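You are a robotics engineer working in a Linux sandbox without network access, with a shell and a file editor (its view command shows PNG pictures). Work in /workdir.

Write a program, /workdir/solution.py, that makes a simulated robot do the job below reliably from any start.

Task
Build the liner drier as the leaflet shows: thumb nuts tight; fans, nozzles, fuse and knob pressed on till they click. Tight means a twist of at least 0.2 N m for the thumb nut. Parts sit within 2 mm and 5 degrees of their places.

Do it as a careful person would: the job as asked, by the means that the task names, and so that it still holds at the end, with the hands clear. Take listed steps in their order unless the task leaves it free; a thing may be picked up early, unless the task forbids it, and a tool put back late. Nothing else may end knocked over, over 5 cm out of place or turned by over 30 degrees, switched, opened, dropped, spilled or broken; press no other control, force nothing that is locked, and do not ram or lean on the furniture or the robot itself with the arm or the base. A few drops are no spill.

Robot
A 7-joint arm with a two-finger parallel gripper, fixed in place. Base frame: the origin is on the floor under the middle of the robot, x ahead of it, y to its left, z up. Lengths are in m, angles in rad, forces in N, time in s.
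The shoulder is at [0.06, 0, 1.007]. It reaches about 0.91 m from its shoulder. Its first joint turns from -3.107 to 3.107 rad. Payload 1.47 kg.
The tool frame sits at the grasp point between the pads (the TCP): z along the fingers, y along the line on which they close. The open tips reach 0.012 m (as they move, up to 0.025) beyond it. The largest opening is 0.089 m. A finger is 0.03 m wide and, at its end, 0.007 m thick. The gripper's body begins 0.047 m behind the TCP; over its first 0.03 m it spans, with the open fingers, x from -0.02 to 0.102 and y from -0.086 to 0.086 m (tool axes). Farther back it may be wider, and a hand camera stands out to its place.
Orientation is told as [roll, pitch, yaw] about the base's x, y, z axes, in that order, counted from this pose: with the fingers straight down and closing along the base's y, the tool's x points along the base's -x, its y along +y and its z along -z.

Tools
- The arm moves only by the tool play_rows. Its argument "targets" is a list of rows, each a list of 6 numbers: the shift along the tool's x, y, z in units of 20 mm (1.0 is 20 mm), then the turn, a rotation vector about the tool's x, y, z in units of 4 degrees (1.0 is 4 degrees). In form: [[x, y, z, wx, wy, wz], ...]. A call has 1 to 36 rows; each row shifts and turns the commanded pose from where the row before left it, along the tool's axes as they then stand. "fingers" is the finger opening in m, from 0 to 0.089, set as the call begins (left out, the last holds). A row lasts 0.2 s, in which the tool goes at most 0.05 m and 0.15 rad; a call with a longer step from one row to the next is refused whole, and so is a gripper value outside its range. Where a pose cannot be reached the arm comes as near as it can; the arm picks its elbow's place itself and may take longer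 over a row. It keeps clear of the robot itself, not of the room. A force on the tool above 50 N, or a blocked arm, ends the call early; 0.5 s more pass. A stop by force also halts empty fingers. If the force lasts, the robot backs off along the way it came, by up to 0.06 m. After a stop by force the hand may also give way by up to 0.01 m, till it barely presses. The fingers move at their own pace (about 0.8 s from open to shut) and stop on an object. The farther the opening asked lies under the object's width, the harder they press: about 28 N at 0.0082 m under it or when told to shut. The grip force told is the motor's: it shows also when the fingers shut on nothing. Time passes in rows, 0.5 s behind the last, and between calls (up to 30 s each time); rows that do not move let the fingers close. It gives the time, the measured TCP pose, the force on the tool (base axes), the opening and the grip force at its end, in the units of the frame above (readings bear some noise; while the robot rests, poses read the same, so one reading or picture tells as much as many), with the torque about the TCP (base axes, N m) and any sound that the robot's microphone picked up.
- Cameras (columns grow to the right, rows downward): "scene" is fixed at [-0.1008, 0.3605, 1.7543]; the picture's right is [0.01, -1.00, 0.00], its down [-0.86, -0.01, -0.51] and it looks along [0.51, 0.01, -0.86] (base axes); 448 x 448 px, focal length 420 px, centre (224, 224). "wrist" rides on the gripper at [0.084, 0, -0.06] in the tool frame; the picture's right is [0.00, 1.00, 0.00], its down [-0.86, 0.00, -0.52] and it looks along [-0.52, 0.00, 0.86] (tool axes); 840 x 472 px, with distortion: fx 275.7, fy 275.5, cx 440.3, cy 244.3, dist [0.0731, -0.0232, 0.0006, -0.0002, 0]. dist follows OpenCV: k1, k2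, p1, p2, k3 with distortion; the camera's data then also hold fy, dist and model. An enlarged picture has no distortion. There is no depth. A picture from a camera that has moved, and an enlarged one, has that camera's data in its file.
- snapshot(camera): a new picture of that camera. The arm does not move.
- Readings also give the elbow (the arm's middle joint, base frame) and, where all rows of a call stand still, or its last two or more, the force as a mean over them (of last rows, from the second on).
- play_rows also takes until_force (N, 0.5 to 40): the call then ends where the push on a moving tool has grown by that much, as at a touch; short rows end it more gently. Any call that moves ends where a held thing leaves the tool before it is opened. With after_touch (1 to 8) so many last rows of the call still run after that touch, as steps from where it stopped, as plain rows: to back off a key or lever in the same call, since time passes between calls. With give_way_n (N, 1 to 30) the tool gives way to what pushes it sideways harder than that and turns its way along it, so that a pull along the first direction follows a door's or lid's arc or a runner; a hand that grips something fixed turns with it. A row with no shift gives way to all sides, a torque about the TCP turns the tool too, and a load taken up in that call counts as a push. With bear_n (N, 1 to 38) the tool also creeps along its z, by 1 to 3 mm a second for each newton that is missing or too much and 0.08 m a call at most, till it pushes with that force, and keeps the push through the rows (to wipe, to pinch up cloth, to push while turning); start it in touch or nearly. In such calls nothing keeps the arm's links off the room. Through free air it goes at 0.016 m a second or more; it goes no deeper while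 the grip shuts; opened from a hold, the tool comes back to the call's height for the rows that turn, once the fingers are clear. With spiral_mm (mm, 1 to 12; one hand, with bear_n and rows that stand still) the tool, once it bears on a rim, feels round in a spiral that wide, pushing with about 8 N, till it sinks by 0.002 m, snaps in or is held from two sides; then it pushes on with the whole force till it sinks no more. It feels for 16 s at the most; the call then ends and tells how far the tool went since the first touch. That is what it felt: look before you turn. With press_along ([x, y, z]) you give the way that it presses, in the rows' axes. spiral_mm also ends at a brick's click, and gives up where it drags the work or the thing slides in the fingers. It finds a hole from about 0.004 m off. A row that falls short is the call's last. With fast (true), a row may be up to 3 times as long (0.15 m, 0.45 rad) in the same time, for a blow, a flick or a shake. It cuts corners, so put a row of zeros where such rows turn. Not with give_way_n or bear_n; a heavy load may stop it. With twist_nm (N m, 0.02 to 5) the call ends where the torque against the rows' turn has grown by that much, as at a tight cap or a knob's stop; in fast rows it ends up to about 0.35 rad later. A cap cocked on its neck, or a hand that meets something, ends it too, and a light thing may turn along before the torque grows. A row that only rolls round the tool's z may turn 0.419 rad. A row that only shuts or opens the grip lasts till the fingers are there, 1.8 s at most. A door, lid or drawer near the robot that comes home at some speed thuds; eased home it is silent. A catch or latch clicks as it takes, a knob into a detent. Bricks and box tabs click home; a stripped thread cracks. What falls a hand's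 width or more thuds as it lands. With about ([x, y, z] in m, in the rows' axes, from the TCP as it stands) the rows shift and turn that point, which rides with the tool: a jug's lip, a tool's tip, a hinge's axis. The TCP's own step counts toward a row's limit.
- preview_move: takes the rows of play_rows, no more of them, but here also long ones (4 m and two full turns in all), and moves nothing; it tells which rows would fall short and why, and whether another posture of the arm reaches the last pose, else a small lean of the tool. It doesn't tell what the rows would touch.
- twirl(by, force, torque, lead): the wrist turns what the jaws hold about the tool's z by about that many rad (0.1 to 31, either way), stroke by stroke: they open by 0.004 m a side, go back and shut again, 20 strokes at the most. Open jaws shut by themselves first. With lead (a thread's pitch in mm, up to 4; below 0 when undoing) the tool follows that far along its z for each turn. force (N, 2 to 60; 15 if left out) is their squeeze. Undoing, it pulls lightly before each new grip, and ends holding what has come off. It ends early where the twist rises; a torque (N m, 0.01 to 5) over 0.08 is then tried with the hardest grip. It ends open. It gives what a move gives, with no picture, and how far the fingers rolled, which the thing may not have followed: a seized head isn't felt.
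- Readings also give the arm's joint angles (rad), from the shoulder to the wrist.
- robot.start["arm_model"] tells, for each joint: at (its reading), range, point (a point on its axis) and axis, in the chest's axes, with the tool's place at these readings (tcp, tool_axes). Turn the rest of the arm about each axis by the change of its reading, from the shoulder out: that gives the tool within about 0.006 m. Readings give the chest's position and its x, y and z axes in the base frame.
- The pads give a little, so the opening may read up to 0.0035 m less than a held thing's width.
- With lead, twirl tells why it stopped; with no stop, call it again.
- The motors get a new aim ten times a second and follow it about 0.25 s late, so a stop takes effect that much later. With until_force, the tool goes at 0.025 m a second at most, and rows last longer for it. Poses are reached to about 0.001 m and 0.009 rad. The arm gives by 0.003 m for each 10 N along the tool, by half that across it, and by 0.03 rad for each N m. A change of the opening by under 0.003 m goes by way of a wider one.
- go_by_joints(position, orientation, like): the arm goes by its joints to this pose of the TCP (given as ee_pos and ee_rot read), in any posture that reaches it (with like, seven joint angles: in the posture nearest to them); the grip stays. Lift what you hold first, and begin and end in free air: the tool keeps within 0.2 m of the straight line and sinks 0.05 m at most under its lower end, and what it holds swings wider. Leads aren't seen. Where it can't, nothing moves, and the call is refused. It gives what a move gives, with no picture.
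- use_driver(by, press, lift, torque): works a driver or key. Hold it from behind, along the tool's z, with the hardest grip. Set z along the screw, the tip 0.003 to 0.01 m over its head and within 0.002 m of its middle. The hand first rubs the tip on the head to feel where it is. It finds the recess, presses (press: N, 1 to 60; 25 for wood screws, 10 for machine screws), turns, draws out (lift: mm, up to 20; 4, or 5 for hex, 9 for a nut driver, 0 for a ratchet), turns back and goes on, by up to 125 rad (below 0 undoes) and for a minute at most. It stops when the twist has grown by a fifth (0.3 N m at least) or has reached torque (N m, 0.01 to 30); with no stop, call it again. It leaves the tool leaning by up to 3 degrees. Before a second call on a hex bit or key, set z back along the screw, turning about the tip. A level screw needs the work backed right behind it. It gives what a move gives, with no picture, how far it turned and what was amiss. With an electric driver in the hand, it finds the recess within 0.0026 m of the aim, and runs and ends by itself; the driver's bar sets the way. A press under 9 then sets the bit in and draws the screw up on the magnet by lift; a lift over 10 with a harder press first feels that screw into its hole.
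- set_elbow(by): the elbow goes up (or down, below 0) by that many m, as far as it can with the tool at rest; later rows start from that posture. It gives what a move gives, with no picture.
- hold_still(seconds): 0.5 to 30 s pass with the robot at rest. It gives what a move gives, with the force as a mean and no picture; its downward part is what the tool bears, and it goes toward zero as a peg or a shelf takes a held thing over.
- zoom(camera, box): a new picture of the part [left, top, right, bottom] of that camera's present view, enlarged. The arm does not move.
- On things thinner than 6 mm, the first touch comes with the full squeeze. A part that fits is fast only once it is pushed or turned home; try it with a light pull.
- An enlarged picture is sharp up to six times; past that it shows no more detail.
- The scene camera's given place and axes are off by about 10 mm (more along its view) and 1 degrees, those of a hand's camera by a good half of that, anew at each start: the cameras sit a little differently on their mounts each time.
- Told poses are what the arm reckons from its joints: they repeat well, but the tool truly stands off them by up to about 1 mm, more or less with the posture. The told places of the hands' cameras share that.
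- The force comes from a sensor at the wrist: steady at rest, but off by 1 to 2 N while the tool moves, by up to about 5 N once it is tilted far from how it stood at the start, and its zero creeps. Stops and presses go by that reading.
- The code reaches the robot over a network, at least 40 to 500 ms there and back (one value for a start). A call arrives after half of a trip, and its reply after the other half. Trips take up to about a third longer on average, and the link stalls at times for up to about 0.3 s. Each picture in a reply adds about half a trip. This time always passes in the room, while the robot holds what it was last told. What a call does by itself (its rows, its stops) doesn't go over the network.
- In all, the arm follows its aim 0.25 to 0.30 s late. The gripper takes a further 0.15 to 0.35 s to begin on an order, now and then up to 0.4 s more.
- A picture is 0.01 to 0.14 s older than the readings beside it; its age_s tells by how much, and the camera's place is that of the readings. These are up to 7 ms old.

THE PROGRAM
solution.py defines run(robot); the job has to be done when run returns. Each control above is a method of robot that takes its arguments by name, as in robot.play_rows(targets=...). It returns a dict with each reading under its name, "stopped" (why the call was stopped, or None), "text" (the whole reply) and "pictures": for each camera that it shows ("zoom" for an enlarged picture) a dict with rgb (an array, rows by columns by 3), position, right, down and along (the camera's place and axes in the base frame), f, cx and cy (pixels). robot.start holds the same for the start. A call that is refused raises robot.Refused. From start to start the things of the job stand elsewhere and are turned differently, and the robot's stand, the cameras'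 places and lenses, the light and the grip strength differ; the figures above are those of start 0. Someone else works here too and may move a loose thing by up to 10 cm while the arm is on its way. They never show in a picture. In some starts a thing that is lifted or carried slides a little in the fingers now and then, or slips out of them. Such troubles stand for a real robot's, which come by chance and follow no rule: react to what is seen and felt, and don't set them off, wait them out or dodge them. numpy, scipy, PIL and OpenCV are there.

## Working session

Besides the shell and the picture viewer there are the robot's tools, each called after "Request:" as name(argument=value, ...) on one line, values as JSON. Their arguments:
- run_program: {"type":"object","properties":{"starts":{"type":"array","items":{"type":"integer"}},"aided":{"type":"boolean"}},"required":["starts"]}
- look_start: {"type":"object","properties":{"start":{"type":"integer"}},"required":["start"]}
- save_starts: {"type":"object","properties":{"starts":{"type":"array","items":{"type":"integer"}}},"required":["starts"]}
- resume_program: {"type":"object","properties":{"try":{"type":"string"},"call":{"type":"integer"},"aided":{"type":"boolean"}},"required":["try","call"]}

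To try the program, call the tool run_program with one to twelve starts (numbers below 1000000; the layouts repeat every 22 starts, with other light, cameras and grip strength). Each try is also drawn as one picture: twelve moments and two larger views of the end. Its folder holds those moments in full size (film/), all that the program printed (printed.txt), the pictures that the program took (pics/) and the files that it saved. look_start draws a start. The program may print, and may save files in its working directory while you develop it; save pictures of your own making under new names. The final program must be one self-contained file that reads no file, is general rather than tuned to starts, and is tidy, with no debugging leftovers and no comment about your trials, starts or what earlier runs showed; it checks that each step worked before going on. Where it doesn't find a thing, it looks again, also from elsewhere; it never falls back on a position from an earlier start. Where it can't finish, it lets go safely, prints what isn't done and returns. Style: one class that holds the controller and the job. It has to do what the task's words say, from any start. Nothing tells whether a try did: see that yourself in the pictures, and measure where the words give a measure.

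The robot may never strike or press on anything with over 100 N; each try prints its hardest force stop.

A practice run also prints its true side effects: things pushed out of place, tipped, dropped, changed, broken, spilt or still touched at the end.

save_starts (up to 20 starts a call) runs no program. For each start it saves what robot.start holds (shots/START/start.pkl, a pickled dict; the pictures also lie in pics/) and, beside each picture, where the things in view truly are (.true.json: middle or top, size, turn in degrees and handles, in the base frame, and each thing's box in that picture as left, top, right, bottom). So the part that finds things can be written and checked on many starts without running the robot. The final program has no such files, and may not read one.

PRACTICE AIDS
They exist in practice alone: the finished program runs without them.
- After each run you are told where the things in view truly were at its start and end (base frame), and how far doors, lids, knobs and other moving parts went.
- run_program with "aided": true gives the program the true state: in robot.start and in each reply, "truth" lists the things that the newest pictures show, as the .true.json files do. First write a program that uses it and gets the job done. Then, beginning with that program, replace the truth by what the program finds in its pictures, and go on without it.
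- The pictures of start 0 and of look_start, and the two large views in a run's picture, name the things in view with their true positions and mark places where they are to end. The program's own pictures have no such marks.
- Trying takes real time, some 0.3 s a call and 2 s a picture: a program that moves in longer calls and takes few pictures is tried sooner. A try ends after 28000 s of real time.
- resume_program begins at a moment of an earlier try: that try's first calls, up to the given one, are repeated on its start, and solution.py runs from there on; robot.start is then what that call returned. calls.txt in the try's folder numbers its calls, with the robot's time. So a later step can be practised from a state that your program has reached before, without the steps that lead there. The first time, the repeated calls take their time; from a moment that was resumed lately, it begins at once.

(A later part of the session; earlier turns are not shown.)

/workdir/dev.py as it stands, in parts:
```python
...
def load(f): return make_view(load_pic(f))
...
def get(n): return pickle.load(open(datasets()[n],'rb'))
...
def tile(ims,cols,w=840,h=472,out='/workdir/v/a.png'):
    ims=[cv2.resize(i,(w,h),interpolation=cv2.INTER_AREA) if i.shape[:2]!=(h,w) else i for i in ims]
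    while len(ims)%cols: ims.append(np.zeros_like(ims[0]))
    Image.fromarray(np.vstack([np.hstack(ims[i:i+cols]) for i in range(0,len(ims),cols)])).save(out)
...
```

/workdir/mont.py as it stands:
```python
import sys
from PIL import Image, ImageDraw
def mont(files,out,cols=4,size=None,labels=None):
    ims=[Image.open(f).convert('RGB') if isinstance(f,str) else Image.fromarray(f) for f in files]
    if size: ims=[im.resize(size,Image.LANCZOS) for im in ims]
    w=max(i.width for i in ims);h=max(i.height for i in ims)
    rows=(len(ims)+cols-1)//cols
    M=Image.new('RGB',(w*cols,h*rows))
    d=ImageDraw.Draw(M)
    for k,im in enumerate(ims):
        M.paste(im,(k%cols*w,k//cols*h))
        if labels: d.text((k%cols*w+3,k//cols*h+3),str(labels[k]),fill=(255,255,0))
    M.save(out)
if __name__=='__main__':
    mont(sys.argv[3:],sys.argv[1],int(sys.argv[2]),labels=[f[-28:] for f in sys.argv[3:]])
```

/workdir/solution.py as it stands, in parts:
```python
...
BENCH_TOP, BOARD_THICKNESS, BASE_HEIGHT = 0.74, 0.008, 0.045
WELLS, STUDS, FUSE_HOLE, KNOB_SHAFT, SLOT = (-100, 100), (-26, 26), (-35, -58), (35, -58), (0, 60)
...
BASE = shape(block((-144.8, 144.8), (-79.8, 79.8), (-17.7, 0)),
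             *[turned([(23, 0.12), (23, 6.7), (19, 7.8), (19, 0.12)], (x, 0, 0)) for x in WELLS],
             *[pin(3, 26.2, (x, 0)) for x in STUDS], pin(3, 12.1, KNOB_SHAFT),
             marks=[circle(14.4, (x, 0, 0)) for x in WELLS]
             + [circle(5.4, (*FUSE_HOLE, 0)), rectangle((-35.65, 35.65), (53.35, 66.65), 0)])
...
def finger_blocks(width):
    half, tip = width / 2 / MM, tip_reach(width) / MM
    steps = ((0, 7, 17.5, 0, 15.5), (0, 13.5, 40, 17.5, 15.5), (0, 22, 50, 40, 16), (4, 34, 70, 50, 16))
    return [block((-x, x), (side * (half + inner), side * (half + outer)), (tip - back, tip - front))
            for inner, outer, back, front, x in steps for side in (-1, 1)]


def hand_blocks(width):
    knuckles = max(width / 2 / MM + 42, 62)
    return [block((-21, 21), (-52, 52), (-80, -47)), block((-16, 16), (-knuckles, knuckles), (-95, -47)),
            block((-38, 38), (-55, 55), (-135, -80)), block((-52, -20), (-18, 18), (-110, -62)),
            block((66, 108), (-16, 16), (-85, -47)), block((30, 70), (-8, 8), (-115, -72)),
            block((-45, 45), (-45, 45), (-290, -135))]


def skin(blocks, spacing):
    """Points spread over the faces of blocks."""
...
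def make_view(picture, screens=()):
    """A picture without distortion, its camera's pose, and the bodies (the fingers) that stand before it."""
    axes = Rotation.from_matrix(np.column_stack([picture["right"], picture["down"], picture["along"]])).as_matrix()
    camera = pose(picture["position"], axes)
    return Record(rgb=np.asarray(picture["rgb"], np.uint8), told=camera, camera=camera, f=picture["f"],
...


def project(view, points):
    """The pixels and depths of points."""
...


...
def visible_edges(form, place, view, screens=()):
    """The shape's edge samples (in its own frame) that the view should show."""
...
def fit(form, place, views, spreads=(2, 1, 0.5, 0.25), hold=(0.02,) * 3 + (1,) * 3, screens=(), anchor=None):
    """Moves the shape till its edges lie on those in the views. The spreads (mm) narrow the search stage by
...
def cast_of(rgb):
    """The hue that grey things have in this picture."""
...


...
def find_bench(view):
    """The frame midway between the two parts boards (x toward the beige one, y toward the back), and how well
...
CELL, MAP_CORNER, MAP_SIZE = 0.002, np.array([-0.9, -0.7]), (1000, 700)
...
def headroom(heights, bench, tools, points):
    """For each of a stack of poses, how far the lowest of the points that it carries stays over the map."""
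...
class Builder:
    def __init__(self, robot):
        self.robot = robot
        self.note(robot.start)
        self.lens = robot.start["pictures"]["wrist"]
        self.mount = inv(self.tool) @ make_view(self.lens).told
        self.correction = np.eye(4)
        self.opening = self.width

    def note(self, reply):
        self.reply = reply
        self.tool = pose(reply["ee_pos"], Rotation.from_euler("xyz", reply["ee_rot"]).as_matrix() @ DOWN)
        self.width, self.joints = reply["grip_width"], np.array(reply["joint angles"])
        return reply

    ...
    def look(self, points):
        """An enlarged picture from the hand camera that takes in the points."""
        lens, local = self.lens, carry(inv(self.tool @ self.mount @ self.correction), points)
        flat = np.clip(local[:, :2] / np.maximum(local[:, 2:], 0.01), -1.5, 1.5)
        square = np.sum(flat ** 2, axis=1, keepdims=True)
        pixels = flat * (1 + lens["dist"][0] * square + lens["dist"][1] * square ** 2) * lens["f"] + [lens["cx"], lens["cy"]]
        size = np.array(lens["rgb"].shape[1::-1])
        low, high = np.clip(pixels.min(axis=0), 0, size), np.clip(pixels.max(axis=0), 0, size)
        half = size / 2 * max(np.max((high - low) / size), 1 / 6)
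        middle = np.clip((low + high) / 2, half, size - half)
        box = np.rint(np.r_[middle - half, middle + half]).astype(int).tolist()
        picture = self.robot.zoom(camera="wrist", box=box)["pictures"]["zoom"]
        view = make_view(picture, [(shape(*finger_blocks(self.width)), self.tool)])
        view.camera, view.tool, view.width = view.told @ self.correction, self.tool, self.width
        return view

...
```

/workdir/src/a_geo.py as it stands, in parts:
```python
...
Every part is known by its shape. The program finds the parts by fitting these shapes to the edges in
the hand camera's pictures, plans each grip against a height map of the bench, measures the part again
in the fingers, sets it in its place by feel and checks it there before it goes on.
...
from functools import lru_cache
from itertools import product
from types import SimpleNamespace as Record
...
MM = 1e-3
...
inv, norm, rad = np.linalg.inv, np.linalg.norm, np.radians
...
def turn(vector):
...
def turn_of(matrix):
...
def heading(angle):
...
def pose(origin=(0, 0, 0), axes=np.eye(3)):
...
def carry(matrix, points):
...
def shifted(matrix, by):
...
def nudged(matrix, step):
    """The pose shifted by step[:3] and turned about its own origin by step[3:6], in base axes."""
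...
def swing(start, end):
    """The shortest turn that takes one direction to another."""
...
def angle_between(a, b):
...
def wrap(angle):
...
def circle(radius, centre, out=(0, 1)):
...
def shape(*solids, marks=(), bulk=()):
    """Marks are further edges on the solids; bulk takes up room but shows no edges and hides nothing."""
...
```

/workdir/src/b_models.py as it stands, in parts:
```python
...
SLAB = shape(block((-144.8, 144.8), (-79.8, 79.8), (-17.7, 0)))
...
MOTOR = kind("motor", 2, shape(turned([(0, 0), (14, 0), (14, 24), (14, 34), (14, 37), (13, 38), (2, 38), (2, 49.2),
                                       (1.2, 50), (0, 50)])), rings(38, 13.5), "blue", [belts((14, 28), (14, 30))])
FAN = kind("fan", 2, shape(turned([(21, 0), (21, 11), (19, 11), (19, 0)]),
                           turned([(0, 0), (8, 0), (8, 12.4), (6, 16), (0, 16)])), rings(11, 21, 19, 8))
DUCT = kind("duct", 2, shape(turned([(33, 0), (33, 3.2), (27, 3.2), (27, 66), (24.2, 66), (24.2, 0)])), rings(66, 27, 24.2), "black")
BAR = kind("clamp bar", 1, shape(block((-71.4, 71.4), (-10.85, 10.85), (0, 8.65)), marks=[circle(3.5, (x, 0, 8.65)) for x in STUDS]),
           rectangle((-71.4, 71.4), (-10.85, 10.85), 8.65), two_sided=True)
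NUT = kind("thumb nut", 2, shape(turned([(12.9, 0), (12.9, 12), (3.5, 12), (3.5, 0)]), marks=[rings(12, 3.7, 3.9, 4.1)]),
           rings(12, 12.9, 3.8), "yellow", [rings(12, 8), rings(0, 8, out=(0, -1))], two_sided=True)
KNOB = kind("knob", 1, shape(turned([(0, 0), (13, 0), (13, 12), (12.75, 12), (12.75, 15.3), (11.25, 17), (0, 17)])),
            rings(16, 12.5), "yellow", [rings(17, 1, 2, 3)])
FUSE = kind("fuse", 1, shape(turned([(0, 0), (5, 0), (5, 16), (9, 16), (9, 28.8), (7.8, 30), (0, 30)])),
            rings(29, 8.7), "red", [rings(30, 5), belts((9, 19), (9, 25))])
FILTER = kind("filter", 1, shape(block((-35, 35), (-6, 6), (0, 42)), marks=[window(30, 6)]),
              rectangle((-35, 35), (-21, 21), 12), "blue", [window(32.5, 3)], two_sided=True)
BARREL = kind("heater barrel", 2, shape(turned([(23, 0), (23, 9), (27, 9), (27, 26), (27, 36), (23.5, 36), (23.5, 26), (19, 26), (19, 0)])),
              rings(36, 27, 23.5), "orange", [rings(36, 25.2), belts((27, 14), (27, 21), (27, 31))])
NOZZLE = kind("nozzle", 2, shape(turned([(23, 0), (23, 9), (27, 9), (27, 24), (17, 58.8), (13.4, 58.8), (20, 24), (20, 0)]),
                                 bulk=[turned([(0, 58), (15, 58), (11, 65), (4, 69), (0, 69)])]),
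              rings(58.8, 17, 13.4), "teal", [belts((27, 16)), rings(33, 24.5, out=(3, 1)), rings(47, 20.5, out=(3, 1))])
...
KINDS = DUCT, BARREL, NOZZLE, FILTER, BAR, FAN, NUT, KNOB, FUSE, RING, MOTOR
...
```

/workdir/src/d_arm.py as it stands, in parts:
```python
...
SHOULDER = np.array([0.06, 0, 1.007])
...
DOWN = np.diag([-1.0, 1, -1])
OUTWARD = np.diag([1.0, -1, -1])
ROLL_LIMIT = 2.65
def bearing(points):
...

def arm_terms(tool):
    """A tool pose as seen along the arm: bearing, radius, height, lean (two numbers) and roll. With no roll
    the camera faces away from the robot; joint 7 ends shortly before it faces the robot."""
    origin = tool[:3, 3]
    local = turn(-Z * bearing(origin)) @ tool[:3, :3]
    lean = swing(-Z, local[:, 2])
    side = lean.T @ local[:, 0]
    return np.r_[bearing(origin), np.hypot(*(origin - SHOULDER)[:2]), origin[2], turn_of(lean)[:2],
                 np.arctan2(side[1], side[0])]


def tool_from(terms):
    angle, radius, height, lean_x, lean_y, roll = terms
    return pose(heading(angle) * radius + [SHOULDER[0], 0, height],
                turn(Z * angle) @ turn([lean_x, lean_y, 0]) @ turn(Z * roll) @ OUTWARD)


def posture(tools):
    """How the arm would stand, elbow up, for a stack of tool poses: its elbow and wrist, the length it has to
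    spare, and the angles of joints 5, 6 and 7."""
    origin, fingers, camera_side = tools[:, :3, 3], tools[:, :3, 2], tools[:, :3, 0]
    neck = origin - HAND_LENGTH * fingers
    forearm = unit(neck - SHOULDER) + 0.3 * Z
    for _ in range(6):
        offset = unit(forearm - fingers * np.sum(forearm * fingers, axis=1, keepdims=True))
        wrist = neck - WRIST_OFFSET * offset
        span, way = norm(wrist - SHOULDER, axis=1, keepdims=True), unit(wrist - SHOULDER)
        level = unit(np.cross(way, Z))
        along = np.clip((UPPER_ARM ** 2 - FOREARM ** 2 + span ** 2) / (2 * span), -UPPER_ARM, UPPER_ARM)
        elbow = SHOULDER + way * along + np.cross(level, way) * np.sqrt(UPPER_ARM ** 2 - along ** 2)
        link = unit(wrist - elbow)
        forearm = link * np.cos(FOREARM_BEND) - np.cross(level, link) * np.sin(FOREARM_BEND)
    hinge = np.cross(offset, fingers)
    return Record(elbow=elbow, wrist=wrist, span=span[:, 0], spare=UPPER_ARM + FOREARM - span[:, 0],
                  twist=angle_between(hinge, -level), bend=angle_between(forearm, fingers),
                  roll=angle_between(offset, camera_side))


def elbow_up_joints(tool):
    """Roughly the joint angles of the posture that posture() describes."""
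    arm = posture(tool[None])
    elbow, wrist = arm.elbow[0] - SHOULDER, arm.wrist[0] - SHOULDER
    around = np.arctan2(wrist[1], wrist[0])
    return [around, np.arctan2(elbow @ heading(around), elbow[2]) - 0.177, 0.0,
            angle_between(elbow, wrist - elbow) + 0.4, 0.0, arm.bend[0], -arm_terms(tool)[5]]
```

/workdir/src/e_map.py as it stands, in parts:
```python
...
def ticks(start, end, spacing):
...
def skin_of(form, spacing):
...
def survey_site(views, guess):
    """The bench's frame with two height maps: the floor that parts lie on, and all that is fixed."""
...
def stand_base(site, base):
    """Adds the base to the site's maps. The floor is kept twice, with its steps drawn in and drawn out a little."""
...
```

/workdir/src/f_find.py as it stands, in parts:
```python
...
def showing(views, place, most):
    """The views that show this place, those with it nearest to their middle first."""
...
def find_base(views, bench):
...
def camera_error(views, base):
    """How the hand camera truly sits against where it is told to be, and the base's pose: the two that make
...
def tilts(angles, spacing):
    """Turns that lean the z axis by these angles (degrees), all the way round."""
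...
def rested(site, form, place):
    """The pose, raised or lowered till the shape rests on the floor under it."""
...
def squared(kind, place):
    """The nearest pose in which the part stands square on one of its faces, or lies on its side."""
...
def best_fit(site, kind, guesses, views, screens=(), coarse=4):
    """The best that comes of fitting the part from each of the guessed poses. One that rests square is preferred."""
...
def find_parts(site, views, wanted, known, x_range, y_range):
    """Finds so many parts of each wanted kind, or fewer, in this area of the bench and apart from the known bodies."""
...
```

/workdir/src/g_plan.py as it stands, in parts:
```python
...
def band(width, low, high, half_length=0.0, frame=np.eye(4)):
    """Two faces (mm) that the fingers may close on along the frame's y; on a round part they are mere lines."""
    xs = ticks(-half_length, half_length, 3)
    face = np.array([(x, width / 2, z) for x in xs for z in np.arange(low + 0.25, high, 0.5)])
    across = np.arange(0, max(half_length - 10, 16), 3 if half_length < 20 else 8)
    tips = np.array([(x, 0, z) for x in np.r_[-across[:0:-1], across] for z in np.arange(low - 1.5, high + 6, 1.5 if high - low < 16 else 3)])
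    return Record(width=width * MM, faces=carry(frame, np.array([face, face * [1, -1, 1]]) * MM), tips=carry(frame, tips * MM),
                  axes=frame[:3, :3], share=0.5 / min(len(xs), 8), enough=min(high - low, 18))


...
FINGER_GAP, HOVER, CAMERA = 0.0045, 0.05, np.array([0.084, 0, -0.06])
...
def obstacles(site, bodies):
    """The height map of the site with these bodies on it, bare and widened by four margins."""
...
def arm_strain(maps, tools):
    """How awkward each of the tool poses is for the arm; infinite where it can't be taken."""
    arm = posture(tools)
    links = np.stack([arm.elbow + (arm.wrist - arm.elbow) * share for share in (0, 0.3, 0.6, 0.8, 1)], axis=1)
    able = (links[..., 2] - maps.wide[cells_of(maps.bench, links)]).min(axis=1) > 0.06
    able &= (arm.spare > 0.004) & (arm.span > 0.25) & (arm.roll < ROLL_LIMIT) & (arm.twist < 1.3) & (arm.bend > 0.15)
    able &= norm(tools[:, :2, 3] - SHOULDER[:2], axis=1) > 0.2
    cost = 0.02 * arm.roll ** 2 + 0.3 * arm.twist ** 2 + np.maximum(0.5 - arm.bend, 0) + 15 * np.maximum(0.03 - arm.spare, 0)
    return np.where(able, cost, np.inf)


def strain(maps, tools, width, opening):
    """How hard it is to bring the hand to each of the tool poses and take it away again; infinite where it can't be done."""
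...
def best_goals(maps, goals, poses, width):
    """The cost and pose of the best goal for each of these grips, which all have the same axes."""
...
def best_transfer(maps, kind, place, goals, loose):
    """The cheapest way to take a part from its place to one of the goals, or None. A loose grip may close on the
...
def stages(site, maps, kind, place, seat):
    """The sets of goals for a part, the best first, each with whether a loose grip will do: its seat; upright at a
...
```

```bash
cd /workdir && python3 - <<'E'
s=open('src/d_arm.py').read()
s=s.replace('''                  roll=angle_between(offset, camera_side))''','''                  roll=np.arctan2(np.sum(hinge * camera_side, axis=1), np.sum(offset * camera_side, axis=1)))''')
a=s.index('def arm_terms'); b=s.index('def tool_from')
s=s[:a]+'''def arm_terms(tool):
    """A tool pose as seen along the arm: bearing, radius, height, lean (two numbers) and roll. With no roll
    the camera faces away from the robot; joint 7 ends shortly before it faces the robot."""
    origin = tool[:3, 3]
    local = turn(-Z * bearing(origin)) @ tool[:3, :3]
    lean = swing(-Z, local[:, 2])
    side, joint = lean.T @ local[:, 0], posture(tool[None]).roll[0]
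    return np.r_[bearing(origin), np.hypot(*(origin - SHOULDER)[:2]), origin[2], turn_of(lean)[:2],
                 joint + wrap(np.arctan2(side[1], side[0]) - joint)]


'''+s[b:]
s+='''
def within_reach(tool):
    """The pose, drawn in toward the robot as far as the arm needs."""
    for _ in range(60):
        if posture(tool[None]).spare[0] > 0.004:
            break
        tool = shifted(tool, -0.004 * heading(bearing(tool[:3, 3])))
    return tool


'''
open('src/d_arm.py','w').write(s.replace('\n\n\n\ndef within','\n\n\ndef within'))
s=open('src/g_plan.py').read()
s=s.replace("(arm.roll < ROLL_LIMIT)","(np.abs(arm.roll) < ROLL_LIMIT)")
s=s.replace("share=0.5 / min(len(xs), 8)","share=0.5 / min(len(xs), 4)")
s=s.replace("1.5 if high - low < 16 else 3)","1 if high - low < 13 else 3)")
s=s.replace("max(half_length - 10, 16)","max(half_length - 5, 16)")
s+='''

def route(maps, start, goal, points):
    """Tool poses that lead from one pose to another, with the points that the tool carries well over everything."""
    first, change = arm_terms(start), arm_terms(goal) - arm_terms(start)
    change[0] = wrap(change[0])
    length = norm([change[0] * max(first[1], first[1] + change[1]), change[1], change[2]])
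    terms = first + np.outer(ticks(0, 1, 1 / (1 + max(length / 0.04, (abs(change[0] + change[5]) + norm(change[3:5])) / 0.12))), change)
    heights = np.maximum(maps.wide, BENCH_TOP + 0.075)
    for _ in range(3):
        path = np.array([within_reach(tool_from(row)) for row in terms])
        needed = ndimage.maximum_filter1d(terms[:, 2] + 0.02 - headroom(heights, maps.bench, path, points), 3)
        needed = np.maximum(needed, terms[:, 2])
        terms[:, 2] = np.minimum(np.maximum.accumulate(needed), np.maximum.accumulate(needed[::-1])[::-1])
    path = [within_reach(tool_from(row)) for row in terms]
    rise, fall = (int(norm((a - b)[:3, 3]) > 0.01) for a, b in ((path[0], start), (path[-1], goal)))
    return path[:1] * rise + path[1 - rise:] + path[-1:] * fall + [goal] * fall or [goal]


'''
s=s.replace('''    rise, fall = (int(norm((a - b)[:3, 3]) > 0.01) for a, b in ((path[0], start), (path[-1], goal)))
    return path[:1] * rise + path[1 - rise:] + path[-1:] * fall + [goal] * fall or [goal]
''','''    return [path[0], *path, path[-1], goal]
''')
open('src/g_plan.py','w').write(s)
E
cat > src/h_job.py <<'E'
# ---------------------------------------------------------------- the job

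def step(kind, at, height, entry, finish=None, carrier=None):
    """One line of the leaflet: the part's seat on the base, how far over it the fit begins (mm), how the part is
    made fast, and the kind of part that it goes onto."""
    return Record(kind=kind, seat=pose(np.r_[at, height] * MM), entry=entry * MM, finish=finish, carrier=carrier)


STEPS = [*[step(MOTOR, (x, 0), -17.7, 17.7) for x in WELLS],
         *[step(FAN, (x, 0), 21.5, 10.8, "click", MOTOR) for x in WELLS],
         *[step(DUCT, (x, 0), 0, 7.8) for x in WELLS],
         step(BAR, (0, 0), 3.2, 23),
         *[step(NUT, (x, 0), 11.85, 14.4, "screw") for x in STUDS],
         step(KNOB, KNOB_SHAFT, 0.5, 11.6, "click"), step(FUSE, FUSE_HOLE, -16, 16, "click"), step(FILTER, SLOT, -17.7, 17.7),
         *[step(BARREL, (x, 0), 57, 9, None, DUCT) for x in WELLS],
         *[step(NOZZLE, (x, 0), 84, 9, "click", BARREL) for x in WELLS]]
GIVE = np.array([0.15, 0.15, 0.3]) * MM


class Builder:
    def __init__(self, robot):
        self.robot = robot
        self.note(robot.start)
        self.lens = robot.start["pictures"]["wrist"]
        self.mount, self.correction = inv(self.tool) @ make_view(self.lens).told, np.eye(4)
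        self.site = self.maps = self.cast = self.held = None
        self.loose, self.seated = [], []

    # -------- moving

    def note(self, reply):
        self.tool = pose(reply["ee_pos"], Rotation.from_euler("xyz", reply["ee_rot"]).as_matrix() @ DOWN)
        self.width, self.joints, self.force = reply["grip_width"], reply["joint angles"], np.array(reply["wrist_force"])
        return reply

    def play(self, path, stride=0.04, **options):
        """Goes through the poses in straight lines, in rows no longer than stride. Gives the last reply."""
        rows, last = [], self.tool
        for target in path:
            change = np.r_[(target - last)[:3, 3], turn_of(target @ inv(last))]
            count = int(max(norm(change[:3]) / stride, norm(change[3:]) / 0.13) * 0.999) + 1
            for _ in range(count):
                move, last = inv(last) @ nudged(last, change / count), nudged(last, change / count)
                rows.append(np.r_[move[:3, 3] / 0.02, turn_of(move) / rad(4)].tolist())
        for first in range(0, len(rows), 36):
            reply = self.note(self.robot.play_rows(targets=rows[first:first + 36], **options))
            if reply["stopped"]:
                break
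        return reply

    def settle(self, goal, tolerance=0.00025):
        for _ in range(3):
            if norm((goal - self.tool)[:3, 3]) > tolerance or norm(turn_of(goal @ inv(self.tool))) > 0.01:
                self.play([goal])

    def set_fingers(self, opening):
        self.note(self.robot.play_rows(targets=[[0] * 6], fingers=opening))

    def load_points(self):
        """Points on the hand and on what it holds, in the tool's frame."""
        points = skin(finger_blocks(0.089)[:4] + finger_blocks(0.03)[:2] + hand_blocks(0.089), 0.025)
        return np.vstack([points, carry(inv(self.held.grip), skin_of(self.held.kind.form, 0.008))]) if self.held else points

    def travel(self, goal, **options):
        """Takes the tool to a pose, over all that is on the bench."""
        goal = within_reach(goal)
        self.play(route(self.maps, self.tool, goal, self.load_points()), **options)
        if abs(self.joints[2]) > 0.35:
            self.note(self.robot.set_elbow(by=0.15))
        self.check_hold()
        if norm((goal - self.tool)[:3, 3]) > 0.01:
            raise RuntimeError("the arm didn't get where it was sent")

    def check_hold(self):
        if self.held and self.width < 0.5 * self.held.width:
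            name, self.held = self.held.kind.name, None
            raise RuntimeError(f"the {name} has slipped out of the fingers")

    def reset_posture(self):
        terms = arm_terms(self.tool)
        home = tool_from([terms[0], 0.42, 1.08, 0, 0, np.clip(terms[5], -1.5, 1.5)])
        try:
            self.note(self.robot.go_by_joints(position=home[:3, 3].tolist(), like=np.array(elbow_up_joints(home)).tolist(),
                                              orientation=Rotation.from_matrix(home[:3, :3] @ DOWN).as_euler("xyz").tolist()))
        except self.robot.Refused:
            self.note(self.robot.set_elbow(by=0.3))

    # -------- seeing

    def look(self, points):
        """An enlarged picture from the hand camera that takes in the points."""
        lens, local = self.lens, carry(inv(self.tool @ self.mount @ self.correction), points)
        flat = np.clip(local[:, :2] / np.maximum(local[:, 2:], 0.01), -1.5, 1.5)
        square = np.sum(flat ** 2, axis=1, keepdims=True)
        pixels = flat * (1 + lens["dist"][0] * square + lens["dist"][1] * square ** 2) * lens["f"] + [lens["cx"], lens["cy"]]
        size = np.array(lens["rgb"].shape[1::-1])
        low, high = np.clip(pixels.min(axis=0), 0, size), np.clip(pixels.max(axis=0), 0, size)
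        half = size / 2 * max(np.max((high - low) / size), 1 / 6)
        middle = np.clip((low + high) / 2, half, size - half)
        box = np.rint(np.r_[middle - half, middle + half]).astype(int).tolist()
        view = make_view(self.robot.zoom(camera="wrist", box=box)["pictures"]["zoom"], [(shape(*finger_blocks(self.width)), self.tool)])
        view.camera, view.cast = view.told @ self.correction, self.cast
        return view

    def look_at(self, bodies, margin):
        points = np.vstack([carry(place, skin_of(form, 0.008)) for form, place in bodies])
        return self.look(np.vstack([points + axis * margin for axis in (X, -X, Y, -Y)]))

    def look_around(self, point, radius):
        return self.look(point + heading(np.arange(12) * np.pi / 6) * radius)

    def viewpoints(self, target, distance, slants):
        """Tool poses that the arm can take and that show the target from this far, and their lines of sight."""
        axes = np.array([tool_from([bearing(target), 1, 0, x, -y, roll])[:3, :3] for y in (-0.3, 0, 0.2, 0.4, 0.6, 0.8)
                         for x in (-0.3, 0, 0.3) for roll in np.linspace(-2.4, 2.4, 17)] * len(slants))
        slants = np.repeat(slants, len(axes) // len(slants))
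        sights = axes[:, :, 2] * np.cos(slants)[:, None] - axes[:, :, 0] * np.sin(slants)[:, None]
        tools = np.array([pose(target - distance * sight - frame @ self.mount[:3, 3], frame) for sight, frame in zip(sights, axes)])
        arm = posture(tools)
        good = (arm.spare > 0.015) & (arm.span > 0.27) & (np.abs(arm.roll) < ROLL_LIMIT) & (arm.twist < 0.9) & (arm.bend > 0.3)
        good &= (norm(tools[:, :2, 3] - SHOULDER[:2], axis=1) > 0.24) & (headroom(self.maps.wide, self.maps.bench, tools, self.load_points()) > 0.03)
        return tools[good], sights[good]

    def effort(self, tools):
        return 0.5 * Rotation.from_matrix(self.tool[:3, :3].T @ tools[:, :3, :3]).magnitude() + angle_between(tools[:, :3, 2], -Z)

    def scan(self, stations, distance):
        """Views from above of the bench's whole length."""
        views, bench = [], self.maps.bench
        for station in stations[::-1] if carry(inv(bench), self.tool[:3, 3])[0] > 0 else stations:
            tools, sights = self.viewpoints(carry(bench, X * station), distance, (0.1, 0.22))
            if len(tools):
                cost = 2 * angle_between(sights, -Z) - 3 * np.abs(tools[:, :3, 1] @ bench[:3, 1]) + 0.3 * self.effort(tools)
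                self.travel(tools[cost.argmin()])
                views.append(self.look(carry(bench, X * station + np.array([X * 0.15, -X * 0.15, Y * 0.27, -Y * 0.27]))))
        return views

    def calibrate(self, base, scan):
        """Finds out how the camera sits on the hand, from views of the base with the hand turned four ways."""
        views = []
        for roll, lean, slant in ((2.2, 0, 0.4), (0.8, 0.45, 0.45), (-0.8, 0, 0.4), (-2.2, 0.3, 0.4)):
            tools, _ = self.viewpoints(base[:3, 3], 0.25, (slant,))
            if len(tools):
                terms = np.array([arm_terms(tool) for tool in tools])
                self.travel(tools[(np.abs(terms[:, 5] - roll) + 2 * norm(terms[:, 3:5] - [0, -lean], axis=1)).argmin()])
                views.append(self.look(carry(base, np.array([[x, y, 0] for x in (-0.125, 0.125) for y in (-0.06, 0.06)]))))
        result = camera_error(views + showing(scan, base, 2), base)
        self.correction = result.error
        for view in scan:
            view.camera = view.told @ self.correction
        return result

    def survey(self):
        """Finds the bench, the base and the parts."""
        bench, _ = find_bench(make_view(self.robot.start["pictures"]["scene"]))
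        back = np.arange(MAP_SIZE[1], dtype=np.float32) * CELL + MAP_CORNER[1]
        self.maps = Record(bench=bench, wide=np.tile(np.clip(BENCH_TOP + (back - 0.17) * 2.5, 0.86, 1.1), (MAP_SIZE[0], 1)))
        self.reset_posture()
        views = self.scan(np.linspace(-0.43, 0.6, 9), 0.4)
        self.cast = np.median([cast_of(view.rgb) for view in views], axis=0)
        for view in views:
            view.cast = self.cast
        base = self.calibrate(find_base(views, bench).pose, views).base
        self.site = survey_site(views, bench)
        stand_base(self.site, base)
        self.review(views, (-0.5, 0.7), (-0.22, 0.28))

    def bodies(self, apart_from=None):
        """The loose and the seated parts as (shape, pose)."""
        return ([(part.kind.form, part.pose) for part in self.loose if part is not apart_from]
                + [(part.kind.form, self.site.base @ part.pose) for part in self.seated])

    def remap(self):
        self.maps = obstacles(self.site, self.bodies())

    def missing(self):
        known = [part.kind for part in self.loose + self.seated + [self.held] if part]
        return {kind.name: kind.count - sum(other is kind for other in known) for kind in KINDS}

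    def review(self, views, x_range, y_range):
        self.loose += find_parts(self.site, views, self.missing(), self.bodies(), x_range, y_range)
        self.remap()

    def locate(self, part, views):
        """Measures a loose part again. Gives how far its outline has moved, or None if it isn't there."""
        form, middle = part.kind.form, pose(part.kind.form.middle)
        leans = tilts([15, 30], 30) if part.kind.round else [turn(part.pose[:3, 0] * angle) for angle in rad([-25, -12, 12, 25])]
        guesses = [rested(self.site, form, nudged(part.pose @ middle, np.r_[0, 0, 0, turn_of(lean)]) @ inv(middle)) for lean in leans]
        seen = best_fit(self.site, part.kind, [part.pose] + guesses * (len(views) == 1), views, self.bodies(part) + [(SLAB, self.site.base)], 3)
        if seen.share < 0.3:
            return None
        points = skin_of(form, 0.008)
        moved = norm(carry(seen.pose, points) - carry(part.pose, points), axis=1).max()
        part.pose, part.share = seen.pose, seen.share
        return moved

    def measure_grip(self, view):
        """Measures how the held part sits in the fingers."""
        held = self.held
        local = Record(**{**vars(view), "camera": inv(self.tool) @ view.camera, "screens": [(form, np.eye(4)) for form, _ in view.screens]})
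        seen = fit(held.kind.form, inv(held.grip), [local], (2, 1, 0.5, 0.25, 0.15), (0.001, 0.0005, 0.001, 0.02, 0.05, 0.02))
        held.grip = inv(seen.pose)
        return seen

    def measure_base(self, views):
        screens = self.bodies() + ([(self.held.kind.form, self.tool @ inv(self.held.grip))] if self.held else [])
        return fit(BASE, self.site.base, views, (2, 1, 0.5, 0.25), (0.01, 0.01, 0.001, 0.004, 0.004, 0.1), screens)

    # -------- handling

    def plan(self, job):
        """The part to take for this step and the way to move it."""
        parts = [part for part in self.loose if part.kind is job.kind]
        maps = [obstacles(self.site, self.bodies(part)) for part in parts]
        seat = self.site.base @ job.seat
        for choices in zip_longest(*[stages(self.site, others, job.kind, part.pose, seat) for part, others in zip(parts, maps)]):
            plans = [(best_transfer(others, job.kind, part.pose, *choice), part, others) for part, others, choice in zip(parts, maps, choices) if choice]
            plans = [Record(**vars(plan), part=part, maps=others) for plan, part, others in plans if plan]
            if plans:
                return min(plans, key=lambda plan: plan.cost)
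        raise RuntimeError(f"there is no way to take hold of a {job.kind.name}")

    def pick(self, plan):
        """Takes the part up as planned. Gives False if what it sees on the way calls for another plan."""
        part, views = plan.part, []
        grip = inv(part.pose) @ plan.start @ plan.grip
        self.travel(part.pose @ grip @ pose(-Z * 0.11), fingers=plan.opening)
        for back in (HOVER, 0):
            views.append(self.look_at([(part.kind.form, part.pose)], 0.012))
            moved = self.locate(part, views)
            if moved is None:
                self.loose = [other for other in self.loose if other is not part]
                raise RuntimeError(f"the {part.kind.name} isn't where it was")
            if moved > 0.006 or np.isinf(strain(plan.maps, shifted(part.pose @ grip, Z * 0.0005)[None], plan.width, plan.opening)[0]):
                self.remap()
                return False
            if back:
                self.play([part.pose @ grip @ pose(-Z * back)], 0.025)
        grasp = part.pose @ grip
        stopped = self.play([grasp @ pose(-Z * 0.004)], 0.005, until_force=5)["stopped"] or self.play([grasp], 0.001, until_force=5)["stopped"]
        if stopped and norm((grasp - self.tool)[:3, 3]) > 0.002:
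            raise RuntimeError(f"the fingers met something on their way to the {part.kind.name}")
        self.set_fingers(0)
        self.held = Record(kind=part.kind, grip=inv(plan.start) @ self.tool, width=plan.width)
        self.held.grip = inv(part.pose @ grip @ inv(plan.grip)) @ self.tool
        self.loose = [other for other in self.loose if other is not part]
        self.maps = plan.maps
        self.play([shifted(self.tool, Z * 0.01), shifted(self.tool, Z * HOVER)], 0.015)
        self.check_hold()
        self.measure_grip(self.look_at([(part.kind.form, self.tool @ inv(self.held.grip))], 0.01))
        return True

    def choose_goal(self, job):
        """The best goal for the part as it is now held, and whether that is its seat."""
        held = self.held
        for goals, _ in stages(self.site, self.maps, held.kind, self.tool @ inv(held.grip), self.site.base @ job.seat):
            for lift in (0.001,) if goals.final else (0.001, 0.004):
                costs, ends = best_goals(self.maps, Record(**{**vars(goals), "poses": pose(Z * lift) @ goals.poses}), held.grip[None], held.width)
                if np.isfinite(costs[0]):
                    return shifted(ends[0], -Z * 0.001), goals.final
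        raise RuntimeError(f"there is no place for the {held.kind.name}")

    def unload(self, idle):
        """Backs off till the arm no longer presses."""
        for _ in range(2):
            push = (self.force - idle) @ self.tool[:3, :3]
            if norm(push) > 2:
                self.play([self.tool @ pose(push * GIVE)])

    def release(self):
        self.set_fingers(self.held.width + 2 * FINGER_GAP)
        self.held = None
        self.play([self.tool @ pose(-Z * 0.01), self.tool @ pose(-Z * HOVER)], 0.015)

    def put_down(self, goal):
        kind, tool = self.held.kind, goal @ self.held.grip
        self.travel(shifted(tool, Z * 0.03))
        self.play([shifted(tool, Z * 0.004)], 0.005, until_force=4)
        idle = self.force
        self.play([shifted(tool, -Z * 0.001)], 0.001, until_force=3)
        self.unload(idle)
        place = rested(self.site, kind.form, squared(kind, self.tool @ inv(self.held.grip)))
        self.release()
        self.loose.append(Record(kind=kind, pose=place, share=0))
        self.remap()

    def line_up(self, job, local):
        """Looks at the held part and at its seat, and gives the seat's pose as it shows from here."""
        held, base = self.held, self.site.base
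        views = [self.look_at([(SLAB, base)], 0.005),
                 self.look_at([(held.kind.form, self.tool @ inv(held.grip)), (held.kind.form, shifted(base @ local, Z * job.entry))], 0.008)]
        self.measure_grip(views[1])
        base = self.measure_base(views).pose
        seat = base @ local
        for part in self.seated:
            if part.kind is job.carrier and norm((part.pose - local)[:2, 3]) < 0.01:
                seen = fit(part.kind.form, base @ part.pose, views, (1, 0.5, 0.25), (0.001, 0.001, 1e-4, 0.003, 0.003, 0.01),
                           [(held.kind.form, self.tool @ inv(held.grip)), (SLAB, base)])
                seat = shifted(seat, (seen.pose[:3, 3] - seat[:3, 3]) * [1, 1, 0])
        return seat

    def insert(self, job, goal):
        held, local = self.held, inv(self.site.base) @ goal
        clear = max(job.entry + 0.02, 0.012 - headroom(self.maps.near, self.site.bench, goal[None], skin_of(held.kind.form, 0.004))[0])
        self.travel(shifted(goal, Z * clear) @ held.grip)
        seat = self.line_up(job, local)
        tool = seat @ held.grip
        self.settle(shifted(tool, Z * clear), 0.0005)
        self.play([shifted(tool, Z * (job.entry + 0.003))], 0.004, until_force=4)
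        self.settle(shifted(tool, Z * (job.entry + 0.003)))
        idle = self.force
        self.play([shifted(tool, -Z * 0.003)], 0.001, until_force=4)
        down = (self.tool[:3, :3].T @ -Z).tolist()
        if (self.tool - tool)[2, 3] > job.entry - 0.002 and job.finish != "screw":
            self.play([self.tool] * 5, bear_n=10, spiral_mm=3, press_along=down)
        if job.finish == "click":
            for force in (10, 16, 24):
                reply = self.play([self.tool] * 8, bear_n=force, press_along=down)
                if "click" in reply["text"]:
                    break
        if job.finish == "screw":
            self.note(self.robot.twirl(by=6.3, force=15, torque=0.3, lead=1.0))
            for _ in range(4):
                reply = self.note(self.robot.twirl(by=30, force=15, torque=0.3, lead=1.0))
                if reply["stopped"]:
                    break
        self.unload(idle)
        self.release()
        self.seated.append(Record(kind=job.kind, pose=inv(self.site.base) @ goal))
        self.remap()
        self.inspect(self.seated[-1])

    def inspect(self, part):
        base = self.site.base
        views = [self.look_at([(SLAB, base)], 0.005), self.look_at([(part.kind.form, base @ part.pose)], 0.01)]
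        base = self.measure_base(views).pose
        others = [(other.kind.form, base @ other.pose) for other in self.seated if other is not part] + [(SLAB, base)]
        return fit(part.kind.form, base @ part.pose, views, (3, 1.5, 0.8, 0.4, 0.2), (0.001, 0.001, 0.005, 0.05, 0.05, 0.05), others), base

    def do(self, job):
        for _ in range(8):
            if self.pick(self.plan(job)):
                goal, final = self.choose_goal(job)
                if final:
                    return self.insert(job, goal)
                self.put_down(goal)

    def build(self):
        self.survey()
        for job in STEPS:
            self.do(job)


def run(robot):
    Builder(robot).build()
E
sed -i 's/^from itertools import product/from itertools import product, zip_longest/' src/a_geo.py
cat > hooks.py <<'E'


# ======== DEV HOOKS
import pickle, time, os, sys
from PIL import Image
np.set_printoptions(precision=2, suppress=True, linewidth=200)
exec(open('/workdir/opts.py').read())
def mm(v): return (np.array(v) * 1000).round(2)
class Proxy:
    def __init__(s, r, n=0): s.r, s.n, s.start, s.Refused = r, n, r.start, r.Refused
    def __getattr__(s, name):
        def call(**k):
            s.n += 1
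            rep = getattr(s.r, name)(**k)
            if name not in ('zoom', 'snapshot'):
                extra = {a: b for a, b in rep.items() if a not in ('stopped', 'text', 'time_s', 'ee_pos', 'ee_rot', 'wrist_force', 'wrist_torque', 'grip_width', 'grasp_force', 'joint angles', 'elbow', 'chest position', 'chest axes', 'pictures', 'truth')}
                opts = {a: b for a, b in k.items() if a not in ('targets', 'press_along')}
                LOG.write('#%d %s %s n%d t%.1f p%s F%s T%s w%.1f g%.0f q%s | %s | %s\n' % (s.n, name, opts, len(k.get('targets', ())), rep['time_s'], mm(rep['ee_pos']), np.array(rep['wrist_force']), np.array(rep['wrist_torque']), rep['grip_width'] * 1000, rep['grasp_force'], np.array(rep['joint angles']), rep['stopped'], extra))
                if name == 'twirl' or 'bear_n' in k or extra or rep['stopped']:
                    LOG.write('   TEXT ' + ' / '.join(l for l in rep['text'].split('\n') if l.split(':')[0] not in rep or l.split(':')[0] in extra) + '\n')
                LOG.flush()
            return rep
        return call
LOG = open('log.txt', 'w')
def say(*a):
    LOG.write(' '.join(map(str, a)) + '\n'); LOG.flush()
def rel(a, b):
    d = inv(a) @ b
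    return '%s %s' % (mm(d[:3, 3]), np.degrees(turn_of(d)).round(1))
def wrap_method(name, before=None, after=None):
    f = getattr(Builder, name)
    def g(self, *a, **k):
        c = before(self, *a, **k) if before else None
        r = f(self, *a, **k)
        if after: after(self, r, c, *a, **k)
        return r
    setattr(Builder, name, g)
def overlay(self, view, bodies, tag):
    im = view.rgb.copy()
    for form, place in bodies:
        e = visible_edges(form, place, view)
        for p in project(view, carry(place, e[:, :3]))[0]: cv2.circle(im, (int(p[0] * 16), int(p[1] * 16)), 20, (255, 0, 255), -1, cv2.LINE_AA, 4)
    Image.fromarray(im).save('o%04d_%s.jpg' % (self.robot.n, tag), quality=88)
exec(open('/workdir/hooks2.py').read())
KN = {k.name: k for k in KINDS}
def freeze(self, i):
    st = dict(i=i, n=self.robot.n, lens=self.lens, mount=self.mount, correction=self.correction, cast=self.cast,
              site=(self.site.bench, self.site.bare_floor.astype(np.float16) * 0 if 0 else self.site.bare_floor, self.site.bare_fixed, self.site.base),
              loose=[(p.kind.name, p.pose) for p in self.loose], seated=[(p.kind.name, p.pose) for p in self.seated])
    import gzip
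    pickle.dump(st, gzip.open('state%02d.pkl' % i, 'wb', 1))
def thaw(robot, path):
    import gzip
    st = pickle.load(gzip.open(path))
    robot.start = dict(robot.start, pictures=dict(wrist=st['lens']))
    if 'ee_pos' not in robot.start: robot.start.update(robot.r.hold_still(seconds=0.5), pictures=dict(wrist=st['lens'])); robot.n += 1
    b = Builder(robot); b.mount, b.correction, b.cast = st['mount'], st['correction'], st['cast']
    b.site = Record(bench=st['site'][0], bare_floor=st['site'][1], bare_fixed=st['site'][2]); stand_base(b.site, st['site'][3])
    b.loose = [Record(kind=KN[k], pose=p, share=0) for k, p in st['loose']]; b.seated = [Record(kind=KN[k], pose=p) for k, p in st['seated']]
    b.remap(); robot.n += st['n']
    return b, st['i']
def _do_before(self, job):
    i = [j is job for j in STEPS].index(True)
    if i >= STOP: raise SystemExit_()
    freeze(self, i); say('=== step', i, job.kind.name, 'call', self.robot.n, 'cpu %.0f' % time.process_time())
class SystemExit_(BaseException): pass
wrap_method('do', _do_before)
def run(robot):
    robot = Proxy(robot)
    try:
        if RESUME:
            b, i = thaw(robot, RESUME)
            b.survey = lambda: None
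            for j in STEPS[i:]: b.do(j)
        else:
            Builder(robot).build()
    except SystemExit_:
        pass
    say('end cpu %.0f' % time.process_time())
E
cat > hooks2.py <<'E'
wrap_method('calibrate', None, lambda s, r, c, *a: say('cal', rel(np.eye(4), r.error), 'views', r.views, np.array(r.shares), 'base', mm(r.base[:3, 3]), r.base[2, :2] * 1000))
wrap_method('survey', None, lambda s, r, c: say('parts', [(p.kind.name[:4], round(float(p.share), 2)) for p in s.loose]))
wrap_method('plan', None, lambda s, p, c, job: say('plan cost %.2f final %s loose %s open %.0f' % (p.cost, p.final, p.loose, p.opening * 1000), 'grip', rel(np.eye(4), p.grip @ pose(axes=OUTWARD)), 'pick', arm_terms(p.start @ p.grip), 'goal', arm_terms(p.goal @ p.grip)))
def _loc(s, r, c, part, views):
    say('locate', None if r is None else mm(r), 'share %.2f' % part.share, rel(c, part.pose), 'tilt %.1f' % np.degrees(angle_between(part.pose[:3, 2], Z)))
    overlay(s, views[-1], [(part.kind.form, part.pose)], 'loc')
wrap_method('locate', lambda s, part, views: part.pose, _loc)
def _mg(s, r, c, view):
    say('grip share %.2f' % r.share, 'shift(tool)', mm((r.pose - inv(c))[:3, 3]), np.degrees(turn_of(r.pose @ c)).round(1), 'in tool', mm(r.pose[:3, 3]))
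    overlay(s, view, [(s.held.kind.form, s.tool @ r.pose)], 'grip')
wrap_method('measure_grip', lambda s, view: s.held.grip, _mg)
def _mb(s, r, c, views):
    say('base share %.2f' % r.share, rel(s.site.base, r.pose))
    overlay(s, views[0], [(BASE, r.pose)], 'base')
wrap_method('measure_base', None, _mb)
wrap_method('line_up', None, lambda s, r, c, job, local: say('seat', rel(s.site.base @ local, r), 'tool at seat', mm((r @ s.held.grip)[:3, 3])))
_look = Builder.look
def _lk(s, pts):
    s.last_view = _look(s, pts); return s.last_view
Builder.look = _lk
def _ins(s, r, c, part):
    say('inspect share %.2f' % r[0].share, 'on base', mm((inv(r[1]) @ r[0].pose)[:3, 3]), 'tilt %.1f' % np.degrees(angle_between(r[0].pose[:3, 2], r[1][:3, 2])))
    overlay(s, s.last_view, [(part.kind.form, r[0].pose)], 'insp')
wrap_method('inspect', None, _ins)
E
cat > opts.py <<'E'
RESUME = None
STOP = 4
E
cat > build.sh <<'E'
#!/bin/bash
# ./build.sh [dev]
cd /workdir; cat src/*.py > solution.py; [ "$1" = dev ] && cat hooks.py >> solution.py; python3 -m py_compile solution.py && wc -l solution.py
E
./build.sh dev; OMP_NUM_THREADS=1 python3 - <<'E'
from dev import *
for r in (-2.5,-1,0.3,2): 
    t=tool_from([0.5,0.5,0.9,0.3,-0.2,r]); print(arm_terms(t),posture(t[None]).roll)
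E
```

```text
1434 solution.py
[ 0.5  0.5  0.9  0.3 -0.2 -2.5] [-2.0555]
[ 0.5  0.5  0.9  0.3 -0.2 -1. ] [-0.5555]
[ 0.5  0.5  0.9  0.3 -0.2  0.3] [0.7445]
[ 0.5  0.5  0.9  0.3 -0.2  2. ] [2.4445]
```

Request:
run_program(starts=[9])

```text
start 9: the program crashed; ended at 129 s after 73 calls; force stops 0; side effects: none; picture: runs/012_start9/film.png
truly, at the start (base frame, m): liner drier base middle [0.364, 0.378, 0.775], turned -44.0 degrees; fan motor middle [-0.03, 0.491, 0.765], turned 10.0 degrees; air duct middle [0.251, 0.623, 0.781], turned -15.0 degrees; heater barrel middle [0.007, 0.584, 0.766], turned -57.0 degrees; fan motor middle [0.558, 0.149, 0.773], turned -74.0 degrees; air duct middle [0.581, 0.247, 0.781], turned 40.0 degrees; heater barrel middle [0.494, 0.45, 0.758], turned -163.0 degrees; clamp bar middle [0.324, 0.144, 0.744], turned -64.0 degrees; air filter middle [0.073, 0.525, 0.754], turned -41.0 degrees; fan middle [0.269, 0.295, 0.748], turned 156.0 degrees; nozzle middle [0.144, 0.717, 0.782], turned -19.0 degrees; thumb nut middle [0.014, 0.432, 0.746], turned -90.0 degrees; fan middle [0.14, 0.329, 0.748], turned 56.0 degrees; nozzle middle [0.515, 0.023, 0.782], turned 7.0 degrees; thumb nut middle [0.57, 0.069, 0.754], turned 39.0 degrees; timer knob middle [0.653, 0.091, 0.756], turned 123.0 degrees
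truly, at the end (base frame, m): liner drier base middle [0.364, 0.378, 0.775], turned -44.0 degrees; fan motor middle [-0.066, 0.496, 0.754], turned -99.0 degrees; air duct middle [0.251, 0.623, 0.781], turned -15.0 degrees; heater barrel middle [0.007, 0.584, 0.766], turned -57.0 degrees; fan motor middle [0.291, 0.447, 0.792], turned -27.0 degrees; air duct middle [0.581, 0.247, 0.781], turned 40.0 degrees; heater barrel middle [0.494, 0.45, 0.758], turned -163.0 degrees; clamp bar middle [0.324, 0.144, 0.744], turned -64.0 degrees; air filter middle [0.073, 0.525, 0.754], turned -41.0 degrees; fan middle [0.269, 0.295, 0.748], turned 156.0 degrees; nozzle middle [0.144, 0.717, 0.782], turned -19.0 degrees; thumb nut middle [0.014, 0.432, 0.746], turned -90.0 degrees; fan middle [0.14, 0.329, 0.748], turned 56.0 degrees; nozzle middle [0.515, 0.023, 0.782], turned 7.0 degrees; thumb nut middle [0.57, 0.069, 0.754], turned 39.0 degrees; timer knob middle [0.653, 0.091, 0.756], turned 123.0 degrees
Traceback (most recent call last):
  File "solution.py", line 1431, in run
    Builder(robot).build()
    ~~~~~~~~~~~~~~~~~~~~^^
  File "solution.py", line 1351, in build
    self.do(job)
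    ~~~~~~~^^^^^
  File "solution.py", line 1389, in g
    r = f(self, *a, **k)
  File "solution.py", line 1345, in do
    return self.insert(job, goal)
           ~~~~~~~~~~~^^^^^^^^^^^
  File "solution.py", line 1305, in insert
    self.travel(shifted(goal, Z * clear) @ held.grip)
    ~~~~~~~~~~~^^^^^^^^^^^^^^^^^^^^^^^^^^^^^^^^^^^^^^
  File "solution.py", line 1070, in travel
    self.check_hold()
    ~~~~~~~~~~~~~~~^^
  File "solution.py", line 1077, in check_hold
    raise RuntimeError(f"the {name} has slipped out of the fingers")
RuntimeError: the motor has slipped out of the fingers
```

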